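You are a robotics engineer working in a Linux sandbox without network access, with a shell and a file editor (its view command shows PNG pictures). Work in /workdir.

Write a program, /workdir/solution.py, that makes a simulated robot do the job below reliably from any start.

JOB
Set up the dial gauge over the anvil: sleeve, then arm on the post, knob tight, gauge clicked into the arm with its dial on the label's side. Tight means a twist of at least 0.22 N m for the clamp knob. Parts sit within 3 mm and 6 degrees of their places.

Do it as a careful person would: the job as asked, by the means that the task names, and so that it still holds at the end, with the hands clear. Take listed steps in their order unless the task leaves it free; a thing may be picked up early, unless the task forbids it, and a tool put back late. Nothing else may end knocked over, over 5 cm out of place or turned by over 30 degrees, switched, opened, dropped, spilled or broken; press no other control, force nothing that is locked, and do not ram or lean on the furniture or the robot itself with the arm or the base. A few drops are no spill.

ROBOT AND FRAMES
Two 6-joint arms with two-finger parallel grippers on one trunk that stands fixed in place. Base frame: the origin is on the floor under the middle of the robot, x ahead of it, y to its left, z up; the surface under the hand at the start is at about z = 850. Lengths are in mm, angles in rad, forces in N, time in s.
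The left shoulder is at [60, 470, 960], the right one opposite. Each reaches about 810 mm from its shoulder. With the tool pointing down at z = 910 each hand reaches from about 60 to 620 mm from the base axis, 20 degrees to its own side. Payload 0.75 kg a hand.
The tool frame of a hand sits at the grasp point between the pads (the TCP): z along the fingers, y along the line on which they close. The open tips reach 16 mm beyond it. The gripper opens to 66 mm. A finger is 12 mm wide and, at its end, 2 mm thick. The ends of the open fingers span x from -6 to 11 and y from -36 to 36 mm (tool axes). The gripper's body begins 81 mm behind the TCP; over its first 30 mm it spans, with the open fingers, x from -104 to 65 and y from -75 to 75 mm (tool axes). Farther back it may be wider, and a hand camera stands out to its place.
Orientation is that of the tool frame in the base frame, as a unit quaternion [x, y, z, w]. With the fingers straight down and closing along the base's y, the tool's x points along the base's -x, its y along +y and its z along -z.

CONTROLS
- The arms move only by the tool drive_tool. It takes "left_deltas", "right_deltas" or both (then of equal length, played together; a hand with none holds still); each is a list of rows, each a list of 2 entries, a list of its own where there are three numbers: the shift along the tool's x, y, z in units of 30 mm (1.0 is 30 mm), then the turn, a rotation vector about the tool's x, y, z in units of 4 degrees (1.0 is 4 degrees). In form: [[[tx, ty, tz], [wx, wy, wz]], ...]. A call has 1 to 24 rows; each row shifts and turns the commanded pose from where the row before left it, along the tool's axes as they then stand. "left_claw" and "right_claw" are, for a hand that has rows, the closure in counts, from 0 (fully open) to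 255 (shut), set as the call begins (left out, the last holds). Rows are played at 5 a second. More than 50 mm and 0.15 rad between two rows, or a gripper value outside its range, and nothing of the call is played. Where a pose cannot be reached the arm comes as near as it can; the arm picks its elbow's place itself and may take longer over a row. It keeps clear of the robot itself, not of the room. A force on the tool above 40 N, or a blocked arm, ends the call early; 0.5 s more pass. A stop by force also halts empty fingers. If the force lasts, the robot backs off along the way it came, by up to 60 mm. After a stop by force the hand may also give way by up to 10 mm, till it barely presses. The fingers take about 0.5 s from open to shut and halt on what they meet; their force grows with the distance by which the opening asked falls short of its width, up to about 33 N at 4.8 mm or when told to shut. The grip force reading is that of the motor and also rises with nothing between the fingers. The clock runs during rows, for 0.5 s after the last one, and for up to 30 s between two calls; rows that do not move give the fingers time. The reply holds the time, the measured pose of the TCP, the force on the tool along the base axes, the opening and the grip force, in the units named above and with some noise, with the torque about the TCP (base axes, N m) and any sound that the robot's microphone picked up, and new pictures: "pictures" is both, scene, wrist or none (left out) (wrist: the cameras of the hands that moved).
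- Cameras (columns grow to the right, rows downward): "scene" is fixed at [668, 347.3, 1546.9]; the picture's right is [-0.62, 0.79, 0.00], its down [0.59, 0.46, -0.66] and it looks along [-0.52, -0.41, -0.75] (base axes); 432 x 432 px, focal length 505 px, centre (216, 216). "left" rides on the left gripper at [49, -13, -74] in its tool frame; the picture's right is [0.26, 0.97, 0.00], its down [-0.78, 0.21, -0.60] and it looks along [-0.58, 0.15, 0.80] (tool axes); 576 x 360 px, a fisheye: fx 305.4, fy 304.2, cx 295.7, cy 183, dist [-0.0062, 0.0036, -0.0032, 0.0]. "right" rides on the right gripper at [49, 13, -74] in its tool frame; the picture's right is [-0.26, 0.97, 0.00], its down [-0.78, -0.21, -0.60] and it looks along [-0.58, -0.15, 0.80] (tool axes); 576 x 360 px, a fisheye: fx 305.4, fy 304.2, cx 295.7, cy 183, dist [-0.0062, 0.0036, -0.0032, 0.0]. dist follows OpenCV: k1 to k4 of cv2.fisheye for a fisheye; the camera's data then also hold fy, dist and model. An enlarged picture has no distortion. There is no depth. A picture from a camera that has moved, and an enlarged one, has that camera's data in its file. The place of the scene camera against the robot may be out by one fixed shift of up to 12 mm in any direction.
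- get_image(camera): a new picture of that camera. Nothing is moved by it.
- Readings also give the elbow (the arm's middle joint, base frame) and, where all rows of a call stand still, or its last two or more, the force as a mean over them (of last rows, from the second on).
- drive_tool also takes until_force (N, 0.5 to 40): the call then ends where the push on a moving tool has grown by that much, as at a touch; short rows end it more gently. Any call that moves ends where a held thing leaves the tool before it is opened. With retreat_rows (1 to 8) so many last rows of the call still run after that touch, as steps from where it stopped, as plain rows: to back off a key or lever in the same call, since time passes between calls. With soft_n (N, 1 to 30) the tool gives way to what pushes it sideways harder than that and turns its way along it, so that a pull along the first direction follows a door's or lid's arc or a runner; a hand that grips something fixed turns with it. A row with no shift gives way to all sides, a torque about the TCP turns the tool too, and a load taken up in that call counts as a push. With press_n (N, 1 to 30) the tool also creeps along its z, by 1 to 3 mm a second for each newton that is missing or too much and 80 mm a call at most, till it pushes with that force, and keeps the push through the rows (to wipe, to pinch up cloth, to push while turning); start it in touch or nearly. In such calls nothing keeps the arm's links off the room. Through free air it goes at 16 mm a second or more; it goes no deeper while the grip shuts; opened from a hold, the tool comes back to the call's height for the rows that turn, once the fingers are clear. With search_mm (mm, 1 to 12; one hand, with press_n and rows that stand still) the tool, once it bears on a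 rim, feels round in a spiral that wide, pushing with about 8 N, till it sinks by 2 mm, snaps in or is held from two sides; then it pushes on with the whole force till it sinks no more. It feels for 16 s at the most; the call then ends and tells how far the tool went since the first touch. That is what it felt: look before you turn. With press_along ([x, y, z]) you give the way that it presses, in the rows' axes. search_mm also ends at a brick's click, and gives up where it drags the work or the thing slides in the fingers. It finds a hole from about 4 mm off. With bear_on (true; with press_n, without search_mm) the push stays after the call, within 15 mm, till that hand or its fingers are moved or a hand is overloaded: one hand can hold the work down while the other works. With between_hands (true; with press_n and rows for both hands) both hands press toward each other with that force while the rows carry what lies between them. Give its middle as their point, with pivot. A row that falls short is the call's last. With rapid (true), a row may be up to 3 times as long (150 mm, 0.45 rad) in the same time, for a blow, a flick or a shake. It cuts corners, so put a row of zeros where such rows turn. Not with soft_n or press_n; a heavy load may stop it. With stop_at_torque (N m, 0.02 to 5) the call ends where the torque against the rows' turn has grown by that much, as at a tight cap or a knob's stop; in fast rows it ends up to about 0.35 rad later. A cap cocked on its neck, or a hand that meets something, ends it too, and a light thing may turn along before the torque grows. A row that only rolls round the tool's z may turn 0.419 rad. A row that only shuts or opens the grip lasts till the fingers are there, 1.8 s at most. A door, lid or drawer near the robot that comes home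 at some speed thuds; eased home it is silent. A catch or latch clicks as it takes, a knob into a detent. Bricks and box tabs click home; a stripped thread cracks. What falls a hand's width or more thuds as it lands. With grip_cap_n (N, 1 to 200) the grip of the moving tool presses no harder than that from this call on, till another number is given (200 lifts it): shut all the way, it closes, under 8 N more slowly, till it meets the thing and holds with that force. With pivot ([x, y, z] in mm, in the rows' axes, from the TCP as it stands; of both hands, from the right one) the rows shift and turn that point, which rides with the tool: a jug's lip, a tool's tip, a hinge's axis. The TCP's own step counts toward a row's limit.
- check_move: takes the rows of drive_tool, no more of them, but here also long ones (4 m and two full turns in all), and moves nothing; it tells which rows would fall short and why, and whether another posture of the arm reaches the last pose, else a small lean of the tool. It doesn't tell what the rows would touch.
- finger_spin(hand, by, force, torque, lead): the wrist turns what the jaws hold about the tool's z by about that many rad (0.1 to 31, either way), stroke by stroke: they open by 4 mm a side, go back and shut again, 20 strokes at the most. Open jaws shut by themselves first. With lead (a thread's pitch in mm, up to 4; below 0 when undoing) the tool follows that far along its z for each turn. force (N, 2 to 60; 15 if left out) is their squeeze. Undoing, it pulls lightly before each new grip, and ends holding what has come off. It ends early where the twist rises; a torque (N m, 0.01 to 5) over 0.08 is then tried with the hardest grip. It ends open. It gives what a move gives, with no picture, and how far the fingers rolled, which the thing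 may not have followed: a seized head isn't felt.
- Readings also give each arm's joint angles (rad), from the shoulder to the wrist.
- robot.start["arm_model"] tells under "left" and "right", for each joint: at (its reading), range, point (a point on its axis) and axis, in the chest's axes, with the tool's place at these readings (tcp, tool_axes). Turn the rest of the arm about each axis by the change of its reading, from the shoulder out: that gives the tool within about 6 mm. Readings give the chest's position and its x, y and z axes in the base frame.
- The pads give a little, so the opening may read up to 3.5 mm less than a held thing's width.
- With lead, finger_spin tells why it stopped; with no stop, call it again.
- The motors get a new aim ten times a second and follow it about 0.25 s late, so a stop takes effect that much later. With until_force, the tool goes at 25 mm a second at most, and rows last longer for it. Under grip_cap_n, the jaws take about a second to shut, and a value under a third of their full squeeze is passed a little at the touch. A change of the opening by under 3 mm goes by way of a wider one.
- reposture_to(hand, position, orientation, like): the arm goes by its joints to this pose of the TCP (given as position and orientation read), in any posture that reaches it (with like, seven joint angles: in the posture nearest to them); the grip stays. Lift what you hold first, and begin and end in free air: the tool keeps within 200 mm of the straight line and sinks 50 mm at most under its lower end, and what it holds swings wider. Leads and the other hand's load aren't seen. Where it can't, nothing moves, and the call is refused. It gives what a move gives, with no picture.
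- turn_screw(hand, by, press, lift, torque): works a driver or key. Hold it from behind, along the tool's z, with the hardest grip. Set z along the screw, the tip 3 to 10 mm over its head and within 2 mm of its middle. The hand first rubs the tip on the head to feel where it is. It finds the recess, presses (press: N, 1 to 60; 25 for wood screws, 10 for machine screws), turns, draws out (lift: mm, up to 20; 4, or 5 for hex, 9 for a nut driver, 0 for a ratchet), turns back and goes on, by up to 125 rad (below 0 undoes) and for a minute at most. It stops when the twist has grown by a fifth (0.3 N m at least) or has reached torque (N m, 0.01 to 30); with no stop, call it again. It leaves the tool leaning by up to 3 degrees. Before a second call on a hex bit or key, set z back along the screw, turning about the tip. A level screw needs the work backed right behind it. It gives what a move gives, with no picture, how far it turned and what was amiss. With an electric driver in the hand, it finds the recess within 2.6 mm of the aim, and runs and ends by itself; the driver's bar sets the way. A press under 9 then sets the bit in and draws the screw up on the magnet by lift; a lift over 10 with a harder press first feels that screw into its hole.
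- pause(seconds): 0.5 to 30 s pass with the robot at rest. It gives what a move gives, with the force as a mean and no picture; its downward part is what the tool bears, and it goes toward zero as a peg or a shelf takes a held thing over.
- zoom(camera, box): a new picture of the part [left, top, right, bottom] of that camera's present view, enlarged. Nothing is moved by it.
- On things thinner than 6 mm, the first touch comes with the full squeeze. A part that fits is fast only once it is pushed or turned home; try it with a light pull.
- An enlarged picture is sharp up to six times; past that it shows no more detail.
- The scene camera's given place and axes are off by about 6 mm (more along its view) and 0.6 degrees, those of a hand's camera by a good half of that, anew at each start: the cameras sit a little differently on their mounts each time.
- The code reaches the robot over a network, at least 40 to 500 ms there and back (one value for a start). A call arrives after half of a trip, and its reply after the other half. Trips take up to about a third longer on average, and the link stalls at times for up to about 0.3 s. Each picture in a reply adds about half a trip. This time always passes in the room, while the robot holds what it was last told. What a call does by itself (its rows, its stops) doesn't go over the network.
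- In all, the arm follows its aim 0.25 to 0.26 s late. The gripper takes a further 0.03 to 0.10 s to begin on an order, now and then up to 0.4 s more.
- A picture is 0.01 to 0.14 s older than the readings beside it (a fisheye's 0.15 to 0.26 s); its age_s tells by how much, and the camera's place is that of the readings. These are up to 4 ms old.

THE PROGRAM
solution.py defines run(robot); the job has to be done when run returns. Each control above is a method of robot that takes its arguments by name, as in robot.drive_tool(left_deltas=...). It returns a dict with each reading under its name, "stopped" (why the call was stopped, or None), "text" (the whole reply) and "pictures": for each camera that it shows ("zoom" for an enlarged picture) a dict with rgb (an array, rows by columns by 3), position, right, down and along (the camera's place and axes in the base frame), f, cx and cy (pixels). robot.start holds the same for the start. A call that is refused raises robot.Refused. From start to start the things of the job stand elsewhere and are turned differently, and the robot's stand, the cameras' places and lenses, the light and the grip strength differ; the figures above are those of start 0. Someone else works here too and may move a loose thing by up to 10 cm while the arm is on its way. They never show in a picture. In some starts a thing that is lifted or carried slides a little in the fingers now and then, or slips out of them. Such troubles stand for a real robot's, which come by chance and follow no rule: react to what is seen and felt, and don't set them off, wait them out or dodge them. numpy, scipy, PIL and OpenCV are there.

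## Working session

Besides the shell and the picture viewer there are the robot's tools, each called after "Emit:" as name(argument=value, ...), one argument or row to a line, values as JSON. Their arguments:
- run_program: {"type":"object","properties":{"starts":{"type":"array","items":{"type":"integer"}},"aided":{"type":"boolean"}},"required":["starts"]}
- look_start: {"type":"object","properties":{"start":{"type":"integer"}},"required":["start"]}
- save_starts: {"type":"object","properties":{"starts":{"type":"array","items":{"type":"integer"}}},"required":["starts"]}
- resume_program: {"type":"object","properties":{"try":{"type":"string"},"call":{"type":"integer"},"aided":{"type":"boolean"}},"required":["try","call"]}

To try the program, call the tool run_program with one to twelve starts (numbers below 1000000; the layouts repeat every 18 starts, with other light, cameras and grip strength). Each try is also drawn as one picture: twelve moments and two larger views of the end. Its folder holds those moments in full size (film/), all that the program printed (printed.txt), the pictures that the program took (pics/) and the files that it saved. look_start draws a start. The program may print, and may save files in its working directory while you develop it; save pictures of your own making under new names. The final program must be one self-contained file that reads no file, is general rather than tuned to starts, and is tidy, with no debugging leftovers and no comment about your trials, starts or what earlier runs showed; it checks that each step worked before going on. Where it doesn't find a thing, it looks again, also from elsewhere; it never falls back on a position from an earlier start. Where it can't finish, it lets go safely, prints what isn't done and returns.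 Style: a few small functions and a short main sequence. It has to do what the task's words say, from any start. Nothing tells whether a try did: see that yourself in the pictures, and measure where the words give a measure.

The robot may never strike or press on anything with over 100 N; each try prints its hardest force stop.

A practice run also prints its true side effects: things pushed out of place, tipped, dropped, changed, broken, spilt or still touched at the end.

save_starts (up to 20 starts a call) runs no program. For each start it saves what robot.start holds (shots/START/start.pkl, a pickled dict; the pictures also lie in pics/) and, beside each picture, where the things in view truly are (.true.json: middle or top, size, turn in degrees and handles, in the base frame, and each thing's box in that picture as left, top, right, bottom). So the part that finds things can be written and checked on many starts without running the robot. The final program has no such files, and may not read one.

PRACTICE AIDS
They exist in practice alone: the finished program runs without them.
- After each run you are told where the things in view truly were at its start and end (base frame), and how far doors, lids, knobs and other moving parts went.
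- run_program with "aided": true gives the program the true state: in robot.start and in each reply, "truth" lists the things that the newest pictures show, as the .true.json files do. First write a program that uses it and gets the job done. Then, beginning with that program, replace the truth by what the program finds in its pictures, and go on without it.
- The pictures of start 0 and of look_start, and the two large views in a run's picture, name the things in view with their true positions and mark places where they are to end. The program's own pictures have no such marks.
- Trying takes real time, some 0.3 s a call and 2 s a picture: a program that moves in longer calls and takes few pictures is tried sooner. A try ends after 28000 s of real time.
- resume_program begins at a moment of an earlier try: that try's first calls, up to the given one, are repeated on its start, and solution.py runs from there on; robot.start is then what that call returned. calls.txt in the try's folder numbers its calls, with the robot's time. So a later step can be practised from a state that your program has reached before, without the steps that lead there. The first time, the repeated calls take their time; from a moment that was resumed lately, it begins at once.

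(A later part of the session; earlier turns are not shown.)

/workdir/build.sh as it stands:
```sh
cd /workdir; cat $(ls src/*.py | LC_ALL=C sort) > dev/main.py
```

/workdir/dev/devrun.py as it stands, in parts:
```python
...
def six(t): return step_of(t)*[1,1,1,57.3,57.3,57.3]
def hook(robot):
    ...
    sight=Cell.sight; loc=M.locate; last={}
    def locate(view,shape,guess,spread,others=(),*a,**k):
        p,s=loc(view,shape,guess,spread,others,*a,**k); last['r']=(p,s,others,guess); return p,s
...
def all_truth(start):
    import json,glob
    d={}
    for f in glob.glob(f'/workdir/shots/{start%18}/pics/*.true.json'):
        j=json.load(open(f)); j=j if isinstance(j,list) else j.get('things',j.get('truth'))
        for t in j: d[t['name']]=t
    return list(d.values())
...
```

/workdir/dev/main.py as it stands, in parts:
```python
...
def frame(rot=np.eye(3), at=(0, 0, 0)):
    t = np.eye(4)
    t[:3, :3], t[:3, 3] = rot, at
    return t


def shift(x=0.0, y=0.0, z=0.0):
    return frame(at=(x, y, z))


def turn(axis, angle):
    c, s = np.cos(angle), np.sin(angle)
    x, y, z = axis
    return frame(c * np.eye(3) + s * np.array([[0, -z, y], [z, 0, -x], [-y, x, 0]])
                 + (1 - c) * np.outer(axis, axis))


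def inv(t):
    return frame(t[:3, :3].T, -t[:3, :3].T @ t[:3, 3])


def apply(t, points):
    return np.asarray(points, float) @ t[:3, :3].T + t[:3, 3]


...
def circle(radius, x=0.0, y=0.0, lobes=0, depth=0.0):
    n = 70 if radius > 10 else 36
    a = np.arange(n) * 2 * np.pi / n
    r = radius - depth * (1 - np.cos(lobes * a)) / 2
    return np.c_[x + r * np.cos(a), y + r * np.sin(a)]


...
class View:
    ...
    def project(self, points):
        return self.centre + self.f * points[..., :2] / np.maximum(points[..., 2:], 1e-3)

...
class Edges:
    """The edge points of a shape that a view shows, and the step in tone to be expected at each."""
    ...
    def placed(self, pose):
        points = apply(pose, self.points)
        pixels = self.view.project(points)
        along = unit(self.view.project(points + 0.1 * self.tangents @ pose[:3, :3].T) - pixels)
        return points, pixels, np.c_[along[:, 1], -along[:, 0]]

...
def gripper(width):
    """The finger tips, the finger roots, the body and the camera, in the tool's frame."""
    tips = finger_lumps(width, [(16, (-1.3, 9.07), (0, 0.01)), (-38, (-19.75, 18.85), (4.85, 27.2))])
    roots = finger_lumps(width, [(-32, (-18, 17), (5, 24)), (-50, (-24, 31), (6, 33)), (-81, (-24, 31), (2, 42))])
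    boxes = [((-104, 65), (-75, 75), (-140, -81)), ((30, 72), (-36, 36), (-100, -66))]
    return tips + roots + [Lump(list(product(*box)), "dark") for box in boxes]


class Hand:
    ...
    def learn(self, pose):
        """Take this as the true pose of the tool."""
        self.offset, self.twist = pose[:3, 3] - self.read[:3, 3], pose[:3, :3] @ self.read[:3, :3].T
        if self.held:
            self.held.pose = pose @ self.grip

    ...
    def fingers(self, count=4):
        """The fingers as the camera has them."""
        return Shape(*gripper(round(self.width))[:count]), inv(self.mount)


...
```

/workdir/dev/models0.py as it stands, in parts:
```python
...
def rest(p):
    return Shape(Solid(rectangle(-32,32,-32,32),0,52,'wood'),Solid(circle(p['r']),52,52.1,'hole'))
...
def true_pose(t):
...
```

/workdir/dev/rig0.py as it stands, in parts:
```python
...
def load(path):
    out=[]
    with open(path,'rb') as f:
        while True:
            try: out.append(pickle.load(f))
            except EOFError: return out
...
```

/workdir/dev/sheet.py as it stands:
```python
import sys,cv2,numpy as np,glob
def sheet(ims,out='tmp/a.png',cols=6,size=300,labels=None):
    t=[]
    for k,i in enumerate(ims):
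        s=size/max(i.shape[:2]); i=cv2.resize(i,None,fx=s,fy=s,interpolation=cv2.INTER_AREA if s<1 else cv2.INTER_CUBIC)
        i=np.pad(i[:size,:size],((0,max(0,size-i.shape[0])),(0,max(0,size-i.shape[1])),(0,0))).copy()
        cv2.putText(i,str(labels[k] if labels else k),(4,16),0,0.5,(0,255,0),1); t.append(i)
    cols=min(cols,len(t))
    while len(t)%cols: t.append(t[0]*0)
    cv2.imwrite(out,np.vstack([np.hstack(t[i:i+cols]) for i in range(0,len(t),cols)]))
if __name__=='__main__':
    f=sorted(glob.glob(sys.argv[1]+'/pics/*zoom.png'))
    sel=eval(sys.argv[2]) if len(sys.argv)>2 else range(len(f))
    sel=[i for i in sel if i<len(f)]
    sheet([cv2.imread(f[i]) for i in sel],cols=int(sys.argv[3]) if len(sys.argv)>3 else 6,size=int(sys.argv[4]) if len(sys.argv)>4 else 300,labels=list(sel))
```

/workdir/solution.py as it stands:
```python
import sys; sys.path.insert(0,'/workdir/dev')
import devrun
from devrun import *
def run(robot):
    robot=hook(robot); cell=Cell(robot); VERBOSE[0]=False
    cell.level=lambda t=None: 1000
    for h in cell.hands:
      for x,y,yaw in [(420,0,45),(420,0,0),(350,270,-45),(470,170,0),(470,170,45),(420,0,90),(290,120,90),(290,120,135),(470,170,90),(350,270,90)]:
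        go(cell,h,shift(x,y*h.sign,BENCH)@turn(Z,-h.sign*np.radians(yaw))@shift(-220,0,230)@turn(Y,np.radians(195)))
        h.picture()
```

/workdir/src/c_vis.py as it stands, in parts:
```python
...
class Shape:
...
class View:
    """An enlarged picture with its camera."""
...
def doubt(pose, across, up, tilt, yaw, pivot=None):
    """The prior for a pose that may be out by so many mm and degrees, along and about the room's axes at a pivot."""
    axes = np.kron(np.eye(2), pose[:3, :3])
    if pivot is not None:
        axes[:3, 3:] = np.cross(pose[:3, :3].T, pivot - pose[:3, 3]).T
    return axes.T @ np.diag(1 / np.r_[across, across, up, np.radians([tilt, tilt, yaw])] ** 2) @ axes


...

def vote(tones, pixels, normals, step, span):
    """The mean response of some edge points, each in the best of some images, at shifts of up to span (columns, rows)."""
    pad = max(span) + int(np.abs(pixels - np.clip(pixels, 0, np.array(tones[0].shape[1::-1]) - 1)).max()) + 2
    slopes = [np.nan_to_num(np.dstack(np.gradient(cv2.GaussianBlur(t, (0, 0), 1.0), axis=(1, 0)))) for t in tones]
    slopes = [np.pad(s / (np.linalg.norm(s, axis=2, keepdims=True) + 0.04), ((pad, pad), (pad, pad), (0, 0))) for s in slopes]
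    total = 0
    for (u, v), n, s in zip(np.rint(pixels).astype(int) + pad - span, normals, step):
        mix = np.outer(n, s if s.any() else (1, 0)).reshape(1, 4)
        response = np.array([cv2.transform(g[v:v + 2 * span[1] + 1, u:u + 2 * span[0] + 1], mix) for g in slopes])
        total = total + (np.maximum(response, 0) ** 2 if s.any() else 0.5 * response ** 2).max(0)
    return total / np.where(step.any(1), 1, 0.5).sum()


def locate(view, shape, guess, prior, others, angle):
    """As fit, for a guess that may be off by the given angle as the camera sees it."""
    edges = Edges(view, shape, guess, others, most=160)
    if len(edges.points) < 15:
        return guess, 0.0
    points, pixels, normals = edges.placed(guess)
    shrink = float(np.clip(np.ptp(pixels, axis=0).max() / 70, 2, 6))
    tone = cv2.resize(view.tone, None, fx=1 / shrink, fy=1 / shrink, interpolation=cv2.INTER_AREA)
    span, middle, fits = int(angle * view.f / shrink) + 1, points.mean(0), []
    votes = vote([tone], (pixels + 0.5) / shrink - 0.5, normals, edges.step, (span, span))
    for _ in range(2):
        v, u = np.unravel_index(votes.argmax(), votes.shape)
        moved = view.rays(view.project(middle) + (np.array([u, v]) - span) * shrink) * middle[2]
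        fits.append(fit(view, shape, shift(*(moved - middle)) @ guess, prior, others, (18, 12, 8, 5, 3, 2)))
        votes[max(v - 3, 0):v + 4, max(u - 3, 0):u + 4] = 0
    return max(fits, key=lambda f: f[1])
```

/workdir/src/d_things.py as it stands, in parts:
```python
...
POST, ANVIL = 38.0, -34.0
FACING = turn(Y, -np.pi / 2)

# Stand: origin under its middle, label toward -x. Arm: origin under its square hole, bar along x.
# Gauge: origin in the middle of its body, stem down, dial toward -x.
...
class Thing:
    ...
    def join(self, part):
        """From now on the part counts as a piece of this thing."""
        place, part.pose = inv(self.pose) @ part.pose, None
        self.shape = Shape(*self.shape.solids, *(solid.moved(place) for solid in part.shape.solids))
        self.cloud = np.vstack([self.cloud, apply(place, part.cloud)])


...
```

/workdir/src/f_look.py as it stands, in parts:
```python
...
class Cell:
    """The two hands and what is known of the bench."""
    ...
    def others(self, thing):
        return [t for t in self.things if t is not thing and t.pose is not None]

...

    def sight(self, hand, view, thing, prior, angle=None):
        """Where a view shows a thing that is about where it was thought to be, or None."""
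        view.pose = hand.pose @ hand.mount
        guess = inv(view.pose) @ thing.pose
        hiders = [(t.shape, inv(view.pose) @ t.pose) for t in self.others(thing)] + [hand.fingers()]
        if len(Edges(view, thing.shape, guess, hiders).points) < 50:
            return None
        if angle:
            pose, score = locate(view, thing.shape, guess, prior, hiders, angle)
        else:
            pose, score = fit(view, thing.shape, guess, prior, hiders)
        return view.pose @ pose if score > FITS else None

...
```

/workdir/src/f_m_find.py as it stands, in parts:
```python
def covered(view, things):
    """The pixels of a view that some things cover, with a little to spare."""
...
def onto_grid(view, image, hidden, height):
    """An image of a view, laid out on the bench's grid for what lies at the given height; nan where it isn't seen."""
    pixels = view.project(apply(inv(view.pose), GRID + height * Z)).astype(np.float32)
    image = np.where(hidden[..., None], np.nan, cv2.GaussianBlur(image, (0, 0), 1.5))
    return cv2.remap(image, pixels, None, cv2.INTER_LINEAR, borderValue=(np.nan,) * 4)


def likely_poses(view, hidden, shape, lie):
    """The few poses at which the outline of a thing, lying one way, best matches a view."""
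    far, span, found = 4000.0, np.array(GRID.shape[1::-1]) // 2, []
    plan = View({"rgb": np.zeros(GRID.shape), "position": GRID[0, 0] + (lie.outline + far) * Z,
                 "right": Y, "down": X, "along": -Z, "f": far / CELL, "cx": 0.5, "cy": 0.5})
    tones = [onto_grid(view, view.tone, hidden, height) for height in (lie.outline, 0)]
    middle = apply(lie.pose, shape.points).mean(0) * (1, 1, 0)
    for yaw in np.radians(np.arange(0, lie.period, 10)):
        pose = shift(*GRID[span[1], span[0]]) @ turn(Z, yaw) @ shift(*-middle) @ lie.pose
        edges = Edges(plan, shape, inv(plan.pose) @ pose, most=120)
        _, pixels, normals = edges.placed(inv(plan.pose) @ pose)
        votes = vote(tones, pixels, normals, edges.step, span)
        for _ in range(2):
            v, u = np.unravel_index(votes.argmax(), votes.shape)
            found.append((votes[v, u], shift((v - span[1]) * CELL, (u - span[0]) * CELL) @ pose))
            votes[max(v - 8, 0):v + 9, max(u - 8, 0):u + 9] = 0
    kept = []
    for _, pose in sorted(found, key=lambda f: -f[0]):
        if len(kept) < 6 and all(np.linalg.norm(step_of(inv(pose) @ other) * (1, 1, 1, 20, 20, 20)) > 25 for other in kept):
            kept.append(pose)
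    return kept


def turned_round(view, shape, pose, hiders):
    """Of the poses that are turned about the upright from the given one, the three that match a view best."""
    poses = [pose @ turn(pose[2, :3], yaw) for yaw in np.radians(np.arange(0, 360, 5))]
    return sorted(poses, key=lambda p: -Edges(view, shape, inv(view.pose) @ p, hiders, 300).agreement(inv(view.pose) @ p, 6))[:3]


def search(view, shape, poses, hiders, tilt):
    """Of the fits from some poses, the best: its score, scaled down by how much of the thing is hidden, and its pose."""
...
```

```bash
cd /workdir
cp solution.py dev/sol_lookouts.py; python3 - <<'E'
import sys; sys.path.insert(0,'dev')
from rig0 import load
from sheet import sheet
L=[r['pictures']['zoom']['rgb'][...,::-1].copy() for n,k,r in load('runs/021_start24/log.pkl') if n=='zoom']
sheet(L,out='/workdir/tmp/a.png',cols=5,size=380,labels=list(range(20)))
E
```

```text
(no output)
```

View /workdir/tmp/a.png

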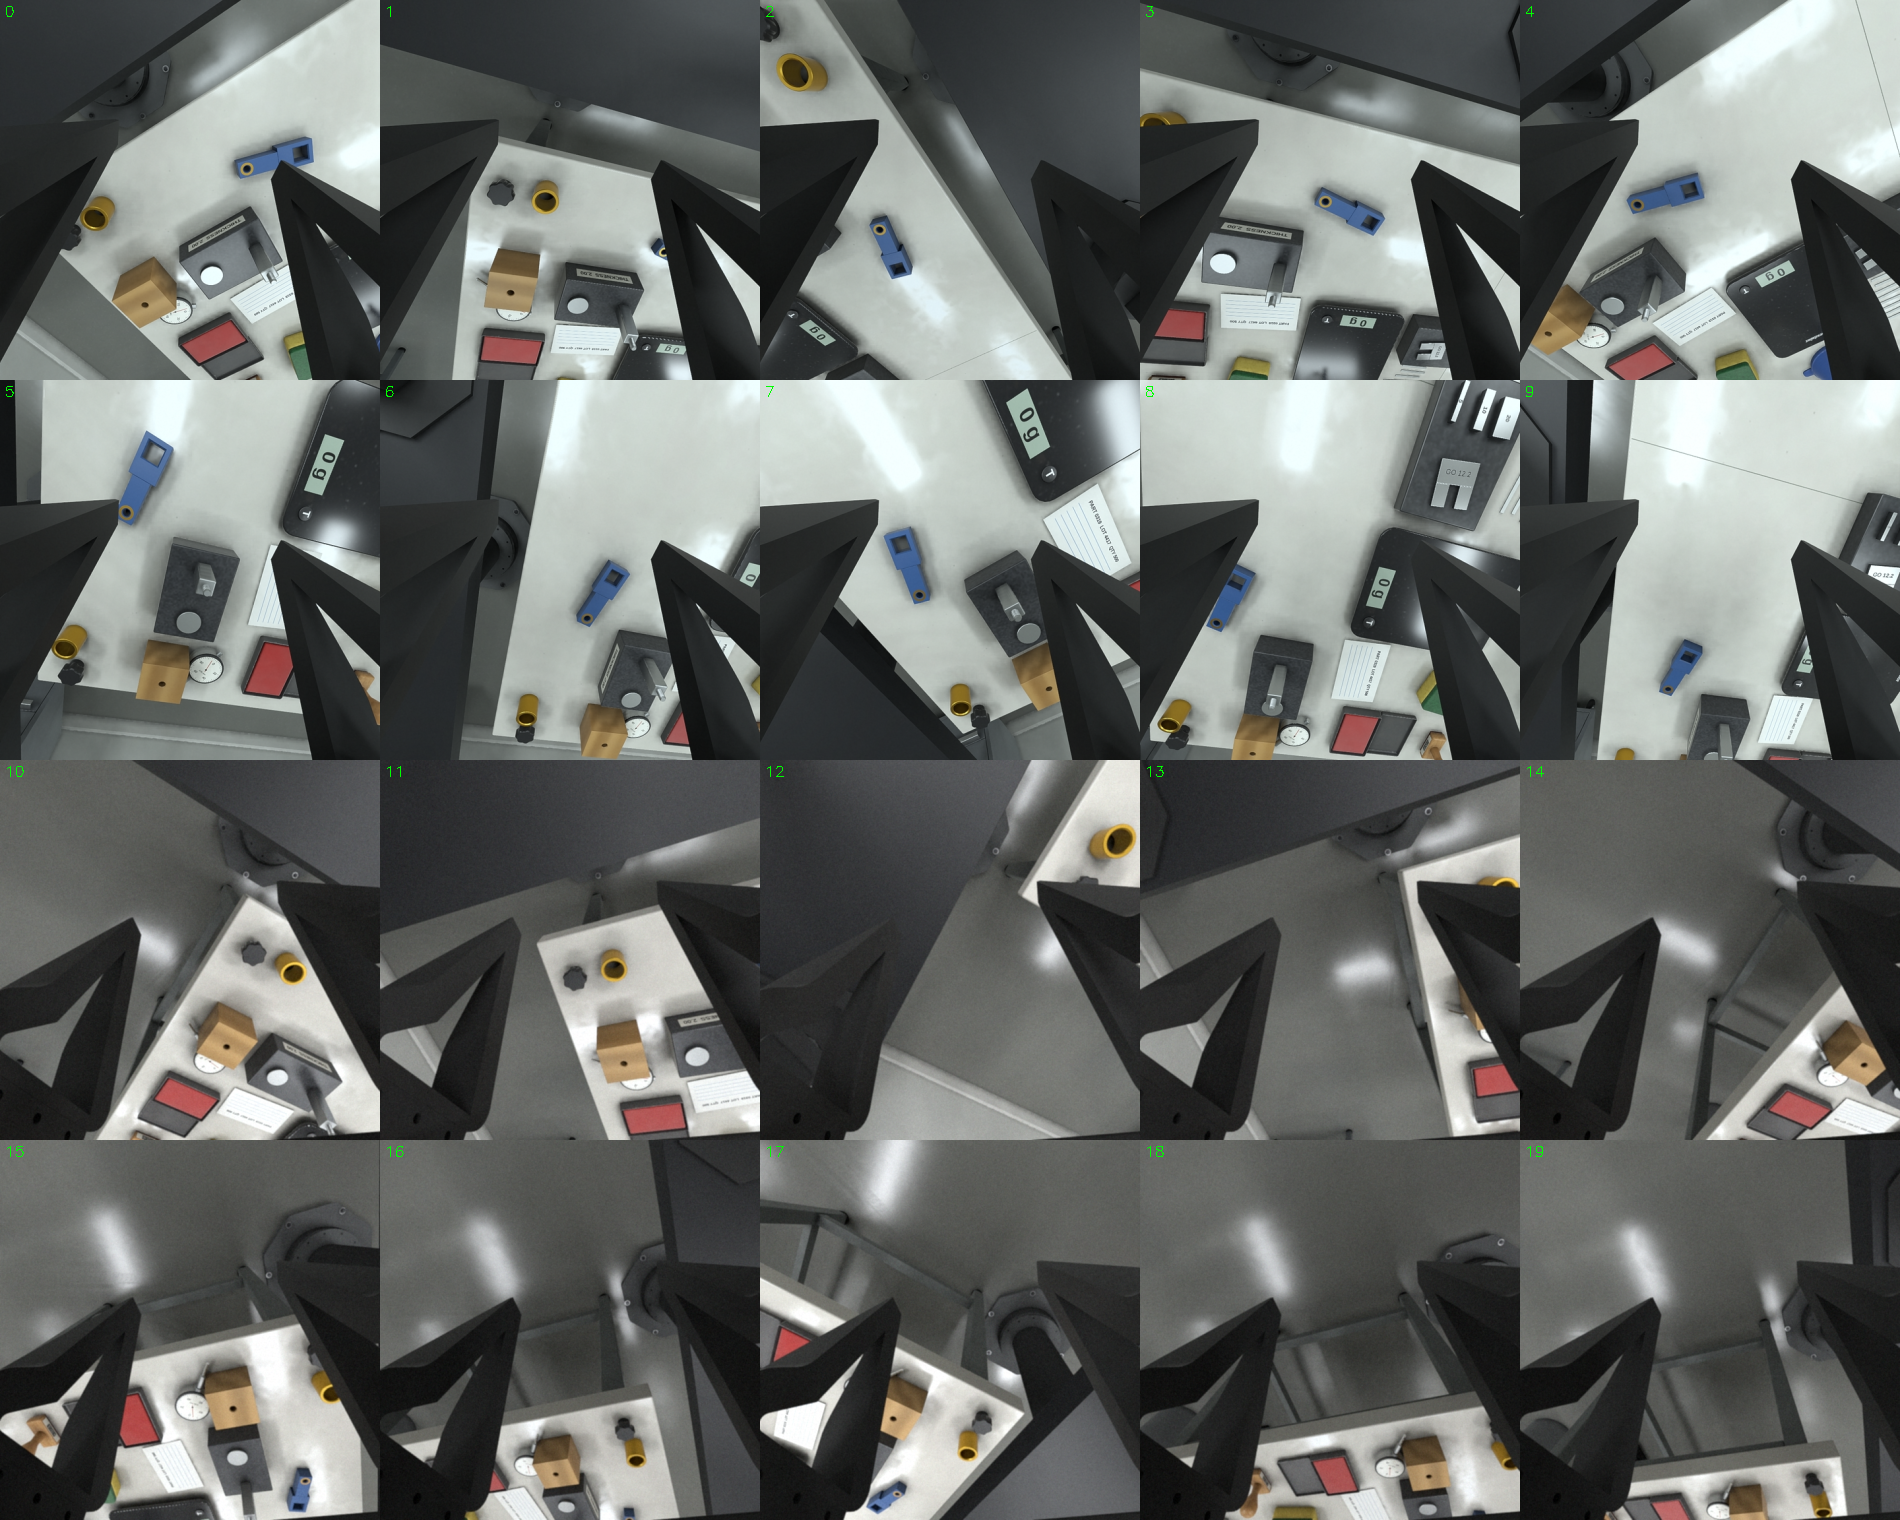

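Emit:
run_program(
  starts=[27,30,32,34,35],
  aided=true,
)

```text
start 27: the program ran to its end; ended at 83 s after 64 calls; force stops 0; side effects: none; picture: runs/022_start27/film.png
truly, at the start (base frame, mm): height sleeve middle [310.0, 141.0, 867.0], turned -173.0 degrees; gauge arm middle [450.0, 275.0, 859.0], turned 109.0 degrees; clamp knob middle [322.0, 67.0, 863.0], turned -80.0 degrees; dial gauge middle [365.0, -13.0, 860.0], turned -91.0 degrees; gauge rest middle [440.0, -70.0, 876.0], turned -90.0 degrees; gauge stand middle [455.0, 65.0, 902.0], turned -90.0 degrees; parts scale tare button middle [564.0, 195.0, 869.0], slid to -0.0 (shut 0.0, open 2.0); gap gauge middle [600.0, 398.0, 882.0], turned -82.0 degrees; gauge block middle [570.0, 470.0, 884.0], turned -90.0 degrees; lot card middle [585.0, 85.0, 851.0], turned -86.0 degrees; parts scale middle [650.0, 250.0, 859.0], turned -90.0 degrees; granite surface plate middle [600.0, 430.0, 865.0], turned -90.0 degrees; gauge block middle [597.0, 470.0, 884.0], turned -87.0 degrees; ink pad middle [650.0, -50.0, 858.0], turned -90.0 degrees; gauge block middle [624.0, 470.0, 884.0], turned -84.0 degrees
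truly, at the end (base frame, mm): height sleeve middle [310.0, 141.0, 867.0], turned -173.0 degrees; gauge arm middle [450.0, 275.0, 859.0], turned 109.0 degrees; clamp knob middle [322.0, 67.0, 863.0], turned -80.0 degrees; dial gauge middle [365.0, -13.0, 860.0], turned -91.0 degrees; gauge block middle [570.0, 470.0, 884.0], turned -90.0 degrees; gap gauge middle [600.0, 398.0, 882.0], turned -82.0 degrees; gauge block middle [597.0, 470.0, 884.0], turned -87.0 degrees; granite surface plate middle [600.0, 430.0, 865.0], turned -90.0 degrees; parts scale tare button middle [564.0, 195.0, 869.0], slid to -0.0 (shut 0.0, open 2.0); gauge stand middle [455.0, 65.0, 902.0], turned -90.0 degrees
truly, parts that move: parts scale tare button slides from 0 (shut) to 2 (open) mm: -0 at the start, -0 to -0 on the way, -0 at the end

start 30: the program ran to its end; ended at 105 s after 64 calls; force stops 0; side effects: none; picture: runs/022_start30/film.png
truly, at the start (base frame, mm): height sleeve middle [280.0, 14.0, 867.0], turned 97.0 degrees; gauge arm middle [413.0, 104.0, 859.0], turned -55.0 degrees; clamp knob middle [286.0, -152.0, 863.0], turned -132.0 degrees; dial gauge middle [441.0, -178.0, 860.0], turned -24.0 degrees; gauge stand middle [405.0, -35.0, 902.0], turned -90.0 degrees; gauge rest middle [390.0, -170.0, 876.0], turned -90.0 degrees; parts scale tare button middle [514.0, 95.0, 869.0], slid to -0.0 (shut 0.0, open 2.0); lot card middle [535.0, -15.0, 851.0], turned -86.0 degrees; parts scale middle [600.0, 150.0, 859.0], turned -90.0 degrees; ink pad middle [600.0, -150.0, 858.0], turned -90.0 degrees; gap gauge middle [550.0, 298.0, 882.0], turned -82.0 degrees; granite surface plate middle [550.0, 330.0, 865.0], turned -90.0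 degrees; gauge block middle [520.0, 370.0, 884.0], turned -90.0 degrees
truly, at the end (base frame, mm): height sleeve middle [280.0, 14.0, 867.0], turned 97.0 degrees; gauge arm middle [413.0, 104.0, 859.0], turned -55.0 degrees; clamp knob middle [286.0, -152.0, 863.0], turned -132.0 degrees; dial gauge middle [441.0, -178.0, 860.0], turned -24.0 degrees; gauge block middle [520.0, 370.0, 884.0], turned -90.0 degrees; gauge block middle [547.0, 370.0, 884.0], turned -87.0 degrees; gauge rest middle [390.0, -170.0, 876.0], turned -90.0 degrees; gap gauge middle [550.0, 298.0, 882.0], turned -82.0 degrees; granite surface plate middle [550.0, 330.0, 865.0], turned -90.0 degrees; gauge block middle [574.0, 370.0, 884.0], turned -84.0 degrees
truly, parts that move: parts scale tare button slides from 0 (shut) to 2 (open) mm: -0 at the start, -0 to -0 on the way, -0 at the end

start 32: the program ran to its end; ended at 85 s after 64 calls; force stops 0; side effects: none; picture: runs/022_start32/film.png
truly, at the start (base frame, mm): height sleeve middle [281.0, -139.0, 867.0], turned -2.0 degrees; gauge arm middle [274.0, -48.0, 859.0], turned -176.0 degrees; clamp knob middle [354.0, 111.0, 863.0], turned 106.0 degrees; dial gauge middle [513.0, -107.0, 860.0], turned -45.0 degrees; gauge rest middle [353.0, -174.0, 876.0], turned -84.0 degrees; gauge stand middle [405.0, -35.0, 902.0], turned -90.0 degrees; parts scale tare button middle [514.0, 95.0, 869.0], slid to -0.0 (shut 0.0, open 2.0); lot card middle [535.0, -15.0, 851.0], turned -86.0 degrees; ink pad middle [611.0, -148.0, 858.0], turned -87.0 degrees; parts scale middle [600.0, 150.0, 859.0], turned -90.0 degrees; gap gauge middle [550.0, 298.0, 882.0], turned -82.0 degrees; granite surface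 plate middle [550.0, 330.0, 865.0], turned -90.0 degrees; rubber stamp middle [730.0, -160.0, 889.0], turned -90.0 degrees
truly, at the end (base frame, mm): height sleeve middle [281.0, -139.0, 867.0], turned -2.0 degrees; gauge arm middle [274.0, -48.0, 859.0], turned -176.0 degrees; clamp knob middle [354.0, 111.0, 863.0], turned 106.0 degrees; dial gauge middle [513.0, -107.0, 860.0], turned -45.0 degrees; gauge block middle [547.0, 370.0, 884.0], turned -87.0 degrees; gauge rest middle [353.0, -174.0, 876.0], turned -84.0 degrees; granite surface plate middle [550.0, 330.0, 865.0], turned -90.0 degrees; gauge block middle [574.0, 370.0, 884.0], turned -84.0 degrees
truly, parts that move: parts scale tare button slides from 0 (shut) to 2 (open) mm: -0 at the start, -0 to -0 on the way, -0 at the end

start 34: the program ran to its end; ended at 82 s after 64 calls; force stops 0; side effects: none; picture: runs/022_start34/film.png
truly, at the start (base frame, mm): height sleeve middle [304.0, -161.0, 867.0], turned 75.0 degrees; gauge arm middle [349.0, 173.0, 859.0], turned 95.0 degrees; clamp knob middle [249.0, -76.0, 863.0], turned 127.0 degrees; dial gauge middle [417.0, -231.0, 913.0], turned -55.0 degrees; gauge stand middle [405.0, -85.0, 902.0], turned -90.0 degrees; gauge rest middle [417.0, -230.0, 876.0], turned -55.0 degrees; parts scale tare button middle [514.0, 45.0, 869.0], slid to -0.0 (shut 0.0, open 2.0); lot card middle [535.0, -65.0, 851.0], turned -86.0 degrees; parts scale middle [600.0, 100.0, 859.0], turned -90.0 degrees; ink pad middle [600.0, -200.0, 858.0], turned -90.0 degrees; gap gauge middle [550.0, 248.0, 882.0], turned -82.0 degrees; granite surface plate middle [550.0, 280.0, 865.0], turned -90.0 degrees; gauge block middle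 [574.0, 320.0, 884.0], turned -84.0 degrees
truly, at the end (base frame, mm): height sleeve middle [304.0, -161.0, 867.0], turned 75.0 degrees; gauge arm middle [349.0, 173.0, 859.0], turned 95.0 degrees; clamp knob middle [249.0, -76.0, 863.0], turned 127.0 degrees; dial gauge middle [417.0, -231.0, 913.0], turned -55.0 degrees; gauge rest middle [417.0, -230.0, 876.0], turned -55.0 degrees; gauge block middle [520.0, 320.0, 884.0], turned -90.0 degrees; gauge block middle [547.0, 320.0, 884.0], turned -87.0 degrees; gap gauge middle [550.0, 248.0, 882.0], turned -82.0 degrees; granite surface plate middle [550.0, 280.0, 865.0], turned -90.0 degrees; gauge block middle [574.0, 320.0, 884.0], turned -84.0 degrees; ink pad middle [600.0, -200.0, 858.0], turned -90.0 degrees
truly, parts that move: parts scale tare button slides from 0 (shut) to 2 (open) mm: -0 at the start, -0 to -0 on the way, -0 at the end

start 35: the program ran to its end; ended at 83 s after 64 calls; force stops 0; side effects: none; picture: runs/022_start35/film.png
truly, at the start (base frame, mm): height sleeve middle [478.0, 66.0, 867.0], turned -24.0 degrees; gauge arm middle [379.0, 95.0, 859.0], turned 3.0 degrees; clamp knob middle [318.0, -33.0, 863.0], turned -24.0 degrees; dial gauge middle [288.0, -216.0, 860.0], turned -86.0 degrees; gauge stand middle [455.0, -85.0, 902.0], turned -90.0 degrees; gauge rest middle [440.0, -220.0, 876.0], turned -90.0 degrees; parts scale tare button middle [564.0, 45.0, 869.0], slid to -0.0 (shut 0.0, open 2.0); lot card middle [585.0, -65.0, 851.0], turned -86.0 degrees; gap gauge middle [600.0, 248.0, 882.0], turned -82.0 degrees; gauge block middle [570.0, 320.0, 884.0], turned -90.0 degrees; parts scale middle [650.0, 100.0, 859.0], turned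 -90.0 degrees; granite surface plate middle [600.0, 280.0, 865.0], turned -90.0 degrees; ink pad middle [650.0, -200.0, 858.0], turned -90.0 degrees; gauge block middle [597.0, 320.0, 884.0], turned -87.0 degrees
truly, at the end (base frame, mm): height sleeve middle [478.0, 66.0, 867.0], turned -24.0 degrees; gauge arm middle [379.0, 95.0, 859.0], turned 3.0 degrees; clamp knob middle [318.0, -33.0, 863.0], turned -24.0 degrees; dial gauge middle [288.0, -216.0, 860.0], turned -86.0 degrees; gauge rest middle [440.0, -220.0, 876.0], turned -90.0 degrees; gauge block middle [570.0, 320.0, 884.0], turned -90.0 degrees; gauge block middle [597.0, 320.0, 884.0], turned -87.0 degrees; gap gauge middle [600.0, 248.0, 882.0], turned -82.0 degrees; granite surface plate middle [600.0, 280.0, 865.0], turned -90.0 degrees; gauge block middle [624.0, 320.0, 884.0], turned -84.0 degrees
truly, parts that move: parts scale tare button slides from 0 (shut) to 2 (open) mm: -0 at the start, -0 to -0 on the way, -0 at the end
```

```bash
cd /workdir
python3 - <<'E'
p='src/c_vis.py'; s=open(p).read()
a=s.index('def vote(tones'); b=s.index('def locate(')
s=s[:a]+'''class Slopes:
    """The steps in tone of some images, for finding an outline by trying it at many shifts."""

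    PAD = 70

    def __init__(self, *tones):
        slopes = [np.nan_to_num(np.dstack(np.gradient(cv2.GaussianBlur(t, (0, 0), 1.0), axis=(1, 0)))) for t in tones]
        self.slopes = [np.pad(s / (np.linalg.norm(s, axis=2, keepdims=True) + 0.04), [(self.PAD,) * 2] * 2 + [(0, 0)]) for s in slopes]
        self.known = {}

    def response(self, angle, step):
        """How much each pixel, in the best of the images, looks like a step in the direction of an angle."""
        if (angle, step) not in self.known:
            mix = np.outer((np.cos(angle), np.sin(angle)), step if any(step) else (1, 0)).reshape(1, 4)
            along = np.array([cv2.transform(slope, mix) for slope in self.slopes])
            self.known[angle, step] = (np.maximum(along, 0) ** 2 if any(step) else 0.5 * along ** 2).max(0)
        return self.known[angle, step]

    def vote(self, pixels, normals, steps, span):
        """The mean response of some edge points at shifts of up to span (columns, rows)."""
        angles = np.round(np.arctan2(normals[:, 1], normals[:, 0]) * 8 / np.pi) * np.pi / 8
        total = sum(self.response(angle, tuple(np.round(step * 2) / 2))[v:v + 2 * span[1] + 1, u:u + 2 * span[0] + 1]
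                    for (u, v), angle, step in zip(np.rint(pixels).astype(int) + self.PAD - span, angles, steps))
        return total / np.where(steps.any(1), 1, 0.5).sum()


'''+s[b:]
s=s.replace('''    span, middle, fits = int(angle * view.f / shrink) + 1, points.mean(0), []
    votes = vote([tone], (pixels + 0.5) / shrink - 0.5, normals, edges.step, (span, span))''','''    span, middle, fits = min(int(angle * view.f / shrink) + 1, Slopes.PAD - 2), points.mean(0), []
    votes = Slopes(tone).vote((pixels + 0.5) / shrink - 0.5, normals, edges.step, (span, span))''')
open(p,'w').write(s)
p='src/f_m_find.py'; s=open(p).read()
s=s.replace("    tones = [onto_grid(view, view.tone, hidden, height) for height in (lie.outline, 0)]","    slopes = Slopes(*(onto_grid(view, view.tone, hidden, height) for height in (lie.outline, 0)))")
s=s.replace("votes = vote(tones, pixels,","votes = slopes.vote(pixels,")
s=s.replace("len(kept) < 6","len(kept) < 4")
s+='''

def scan(cell, hand, view, thing, tilt=1.5):
    """The best score and pose for a thing anywhere in a view whose tilt is known to within so many degrees."""
    hiders = cell.hiders(hand, view, thing)
    poses = [pose for lie in thing.lies for pose in likely_poses(view, covered(view, hiders), thing.shape, lie)]
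    if thing is cell.gauge and cell.rest.pose is not None:
        poses += turned_round(view, thing.shape, cell.rest.pose @ IN_REST, hiders)
    score, pose = search(view, thing.shape, poses, hiders, tilt)
    if score > 0.3 and thing in (cell.stand, cell.gauge):
        return search(view, thing.shape, [pose] + turned_round(view, thing.shape, pose, hiders), hiders, tilt)
    return score, pose
'''
open(p,'w').write(s)
p='src/f_look.py'; s=open(p).read()
s=s.replace('''    def sight(self''','''    def hiders(self, hand, view, thing):
        """What else a view may show, with its poses in the camera's frame."""
        return [(t.shape, inv(view.pose) @ t.pose) for t in self.others(thing)] + [hand.fingers()]

    def sight(self''')
s=s.replace('''        guess = inv(view.pose) @ thing.pose
        hiders = [(t.shape, inv(view.pose) @ t.pose) for t in self.others(thing)] + [hand.fingers()]
''','''        guess, hiders = inv(view.pose) @ thing.pose, self.hiders(hand, view, thing)
''')
open(p,'w').write(s)
p='src/d_things.py'; s=open(p).read()
s=s.replace('''FACING = turn(Y, -np.pi / 2)
''','''FACING = turn(Y, -np.pi / 2)
IN_REST = shift(z=84.3)
''')
open(p,'w').write(s)
E
sh build.sh; cat > dev/det2.py <<'E'
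import sys,time,glob; sys.path.insert(0,'/workdir/dev')
from devrun import *
from rig0 import load
key={'gauge stand':'stand','gauge rest':'rest','height sleeve':'sleeve','gauge arm':'arm','clamp knob':'knob','dial gauge':'gauge'}
def truth(s):
    T={key[t['name']]:models0.true_pose(t) for t in all_truth(s) if t['name'] in key}; T['stand'][2,3]=850
    if s%18==14: T['gauge']=T['gauge']@shift(z=-43)@turn(Y,np.pi)@np.eye(4) if 0 else T['gauge']
    return T
def one(s,views):
    L=load(glob.glob(f'runs/02[12]_start{s}/log.pkl')[0])
    class R: start=L[0][2]
    cell=Cell(R); T=truth(s); t0=time.time(); out=[]
    Z_=[(k['camera'],r) for n,k,r in L if n=='zoom']
    for i in views:
        h=cell.hands[Z_[i][0]=='right']; v=View(Z_[i][1]['pictures']['zoom']); h.read=v.pose@inv(h.given_mount); h.width=66
        if h.mount is h.given_mount:
            g=inv(h.given_mount); p,sc=locate(v,Shape(*gripper(66)[:2]),g,doubt(h.pose,3,3,.3,.3),[(Shape(*gripper(66)[2:4]),g)],.1); h.mount=inv(p); out.append(f'mount {sc:.2f} {six(inv(g)@p)[:3]}')
        v.pose=h.pose@h.mount; o=[]
        for t in cell.things: t.pose=None
        for t in cell.things:
            a,P=scan(cell,h,v,t,5 if t.name=='stand' else 1.5)
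            d=np.linalg.norm((P-T[t.name])[:3,3]); ang=np.linalg.norm(six(inv(P)@T[t.name])[3:]) if t.name in('stand','arm','gauge') else 0
            ok=d<45 and ang<20
            o.append(f"{t.name[:2]} {a:.2f}"+(f" {d:2.0f}" if ok else f" X{ang:.0f}" if d<45 else ' X' if a>.42 else ' .').ljust(5))
            if t.name=='stand':
                t.pose=T['stand']
                if ok: h.learn(T['stand']@inv(P)@h.pose); v.pose=h.pose@h.mount
            elif a>.55: t.pose=P
        out.append(f'{s} {i:2d} '+'|'.join(o))
    return '\n'.join(out)+f'  {time.time()-t0:.0f}s'
if __name__=='__main__':
    import multiprocessing as mp
    cv2.setNumThreads(1)
    with mp.Pool(2) as p:
        for r in p.starmap(one,[(s,eval(sys.argv[2])) for s in eval(sys.argv[1])]): print(r)
E
export OMP_NUM_THREADS=1 OPENBLAS_NUM_THREADS=1; python3 dev/det2.py '[18,20,21,24,32,34]' '[0,1,5,10,11,15]'
```

```text
mount 0.78 [ 1.8  1.5 -7.6]
18  0 st 0.79 13  |re 0.79  3  |sl 0.16 .   |ar 0.13 .   |kn 0.80  5  |ga 0.26 .   
18  1 st 0.82  6  |re 0.30 .   |sl 0.26 .   |ar 0.67  2  |kn 0.75  6  |ga 0.36 .   
18  5 st 0.82  7  |re 0.85  1  |sl 0.76  3  |ar 0.14 .   |kn 0.83  3  |ga 0.38 .   
mount 0.89 [ 0.2 -0.8 -4.8]
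18 10 st 0.73 19  |re 0.81  3  |sl 0.26 .   |ar 0.18 .   |kn 0.69  8  |ga 0.30 .   
18 11 st 0.83  2  |re 0.68  4  |sl 0.22 .   |ar 0.61  1  |kn 0.28 .   |ga 0.23 .   
18 15 st 0.66  8  |re 0.71  1  |sl 0.62 14  |ar 0.13 .   |kn 0.36 .   |ga 0.28 .     42s
mount 0.84 [ 6.0 -6.1 -2.7]
20  0 st 0.76 16  |re 0.60  4  |sl 0.75  4  |ar 0.72  2  |kn 0.40 .   |ga 0.41 .   
20  1 st 0.78  4  |re 0.33 .   |sl 0.83  6  |ar 0.76  1  |kn 0.41 .   |ga 0.39 .   
20  5 st 0.76  6  |re 0.40 .   |sl 0.18 .   |ar 0.67  2  |kn 0.76  3  |ga 0.34 .   
mount 0.87 [ 6.4  0.7 -4.6]
20 10 st 0.77 19  |re 0.23 .   |sl 0.73 11  |ar 0.61  1  |kn 0.78  2  |ga 0.49 X180
20 11 st 0.75  5  |re 0.35 .   |sl 0.24 .   |ar 0.73  2  |kn 0.79  2  |ga 0.36 .   
20 15 st 0.71  6  |re 0.97  1  |sl 0.80 11  |ar 0.16 .   |kn 0.25 .   |ga 0.32 .     46s
mount 0.90 [-1.4  1.4  4.0]
21  0 st 0.74 27  |re 0.40 .   |sl 0.74  3  |ar 0.18 .   |kn 0.41 .   |ga 0.43 X   
21  1 st 0.35 .   |re 0.11 .   |sl 0.88  9  |ar 0.67  5  |kn 0.38 .   |ga 0.38 .   
21  5 st 0.83  4  |re 0.37 .   |sl 0.16 .   |ar 0.19 .   |kn 0.35 .   |ga 0.29 .   
mount 0.90 [ 0.3  4.9 -0.3]
21 10 st 0.77 18  |re 0.25 .   |sl 0.24 .   |ar 0.71  1  |kn 1.00  2  |ga 0.73  1  
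21 11 st 0.81  6  |re 0.38 .   |sl 0.22 .   |ar 0.73  1  |kn 0.37 .   |ga 0.31 .   
21 15 st 0.76 11  |re 0.71  1  |sl 0.78  9  |ar 0.62  2  |kn 0.35 .   |ga 0.29 .     39s
mount 0.83 [ 2.3 -0.7 -2.8]
24  0 st 0.80  6  |re 0.79  3  |sl 0.77  3  |ar 0.67  2  |kn 0.34 .   |ga 0.32 .   
24  1 st 0.83  1  |re 0.88  2  |sl 0.83  6  |ar 0.18 .   |kn 0.82  4  |ga 0.34 .   
24  5 st 0.88  4  |re 0.90  1  |sl 0.74  5  |ar 0.65  2  |kn 0.73  4  |ga 0.32 .   
mount 0.94 [-2.7  1.9  8.3]
24 10 st 0.81  6  |re 0.70  2  |sl 0.84  6  |ar 0.15 .   |kn 0.81  4  |ga 0.35 .   
24 11 st 0.32 X95 |re 0.79  3  |sl 0.81  5  |ar 0.18 .   |kn 0.77  5  |ga 0.29 .   
24 15 st 0.67  5  |re 0.75  2  |sl 0.68  8  |ar 0.60 11  |kn 0.39 .   |ga 0.34 .     51s
mount 0.81 [-3.9 -3.0  2.6]
32  0 st 0.74 15  |re 0.41 .   |sl 0.18 .   |ar 0.24 X89 |kn 0.80  2  |ga 0.38 .   
32  1 st 0.79  7  |re 0.29 .   |sl 0.20 .   |ar 0.68  2  |kn 0.78  2  |ga 0.39 .   
32  5 st 0.85  6  |re 0.81  2  |sl 0.79  7  |ar 0.57  4  |kn 0.80  3  |ga 0.31 .   
mount 0.91 [-5.3  3.1  7.5]
32 10 st 0.77  6  |re 0.73  2  |sl 0.79  3  |ar 0.52  4  |kn 0.39 .   |ga 0.40 .   
32 11 st 0.78  2  |re 0.31 .   |sl 0.22 .   |ar 0.63  1  |kn 0.37 .   |ga 0.65 X180
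32 15 st 0.77  2  |re 0.53  2  |sl 0.14 .   |ar 0.11 .   |kn 0.78  4  |ga 0.43 X     43s
mount 0.90 [ 0.7  0.0 -2.7]
34  0 st 0.29 .   |re 0.42 X   |sl 0.25 .   |ar 0.75 14  |kn 0.40 .   |ga 0.41 .   
34  1 st 0.23 .   |re 0.19 .   |sl 0.24 .   |ar 0.57 18  |kn 0.43 X   |ga 0.37 .   
34  5 st 0.86  8  |re 0.41 .   |sl 0.76  8  |ar 0.59  2  |kn 0.43 X   |ga 0.36 .   
mount 0.89 [ 3.8  5.7 -5.9]
34 10 st 0.82 10  |re 0.18 .   |sl 0.75  5  |ar 0.48  2  |kn 0.81  2  |ga 0.37 .   
34 11 st 0.77  2  |re 0.38 .   |sl 0.17 .   |ar 0.16 .   |kn 0.81  4  |ga 0.34 .   
34 15 st 0.72  5  |re 0.66  1  |sl 0.19 .   |ar 0.72  1  |kn 0.40 .   |ga 0.73  1    42s
```

```bash
cd /workdir && cat > dev/det3.py <<'E'
from det2 import *
from sheet import sheet
tiles=[]
for s,i in eval(sys.argv[1]):
    L=load(glob.glob(f'runs/02[12]_start{s}/log.pkl')[0])
    class R: start=L[0][2]
    cell=Cell(R); T=truth(s)
    Z_=[(k['camera'],r) for n,k,r in L if n=='zoom']
    h=cell.hands[Z_[i][0]=='right']; v=View(Z_[i][1]['pictures']['zoom']); h.read=v.pose@inv(h.given_mount); h.width=66
    g=inv(h.given_mount); p,sc=locate(v,Shape(*gripper(66)[:2]),g,doubt(h.pose,3,3,.3,.3),[(Shape(*gripper(66)[2:4]),g)],.1); h.mount=inv(p); v.pose=h.pose@h.mount
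    a,P=scan(cell,h,v,cell.stand,5); h.learn(T['stand']@inv(P)@h.pose); v.pose=h.pose@h.mount
    for t in cell.things[:5]: t.pose=T[t.name]
    G=cell.gauge; H=cell.hiders(h,v,G); g=T['gauge']
    if s%18==14: g=g@shift(z=-43)@turn(Y,np.pi)
    a,P=search(v,G.shape,[g],H,5); c=[p for lie in G.lies for p in likely_poses(v,covered(v,H),G.shape,lie)]
    print(s,i,f'from truth {a:.2f}',six(inv(g)@P),'cands',[int(np.linalg.norm((p-g)[:3,3])) for p in c])
    im=v.rgb[...,::-1].copy(); e=Edges(v,G.shape,inv(v.pose)@P,H,3000); u=v.project(apply(inv(v.pose),P[:3,3])).astype(int)
    M_=np.array([[3,0,200-3*u[0]],[0,3,200-3*u[1]]],float); im=cv2.warpAffine(im,M_,(400,400),flags=cv2.INTER_CUBIC); raw=im.copy()
    for q,sg in zip(e.placed(inv(v.pose)@P)[1],e.signed): cv2.circle(im,tuple(((q*3+M_[:,2])).astype(int)),1,(0,255,0) if sg else (255,0,255),-1)
    tiles+=[raw,im]
sheet(tiles,out='/workdir/tmp/a.png',cols=4,size=400)
E
export OMP_NUM_THREADS=1 OPENBLAS_NUM_THREADS=1; PYTHONPATH=dev python3 dev/det3.py '[(20,10),(24,5),(24,15),(18,1),(32,11),(32,5),(21,15),(20,11)]'
```

```text
Traceback (most recent call last):
  File "/workdir/dev/det3.py", line 1, in <module>
    from det2 import *
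  File "/workdir/dev/det2.py", line 2, in <module>
    from devrun import *
  File "/workdir/dev/devrun.py", line 2, in <module>
    import os,time,pickle,numpy as np,cv2
ModuleNotFoundError: No module named 'cv2'
```

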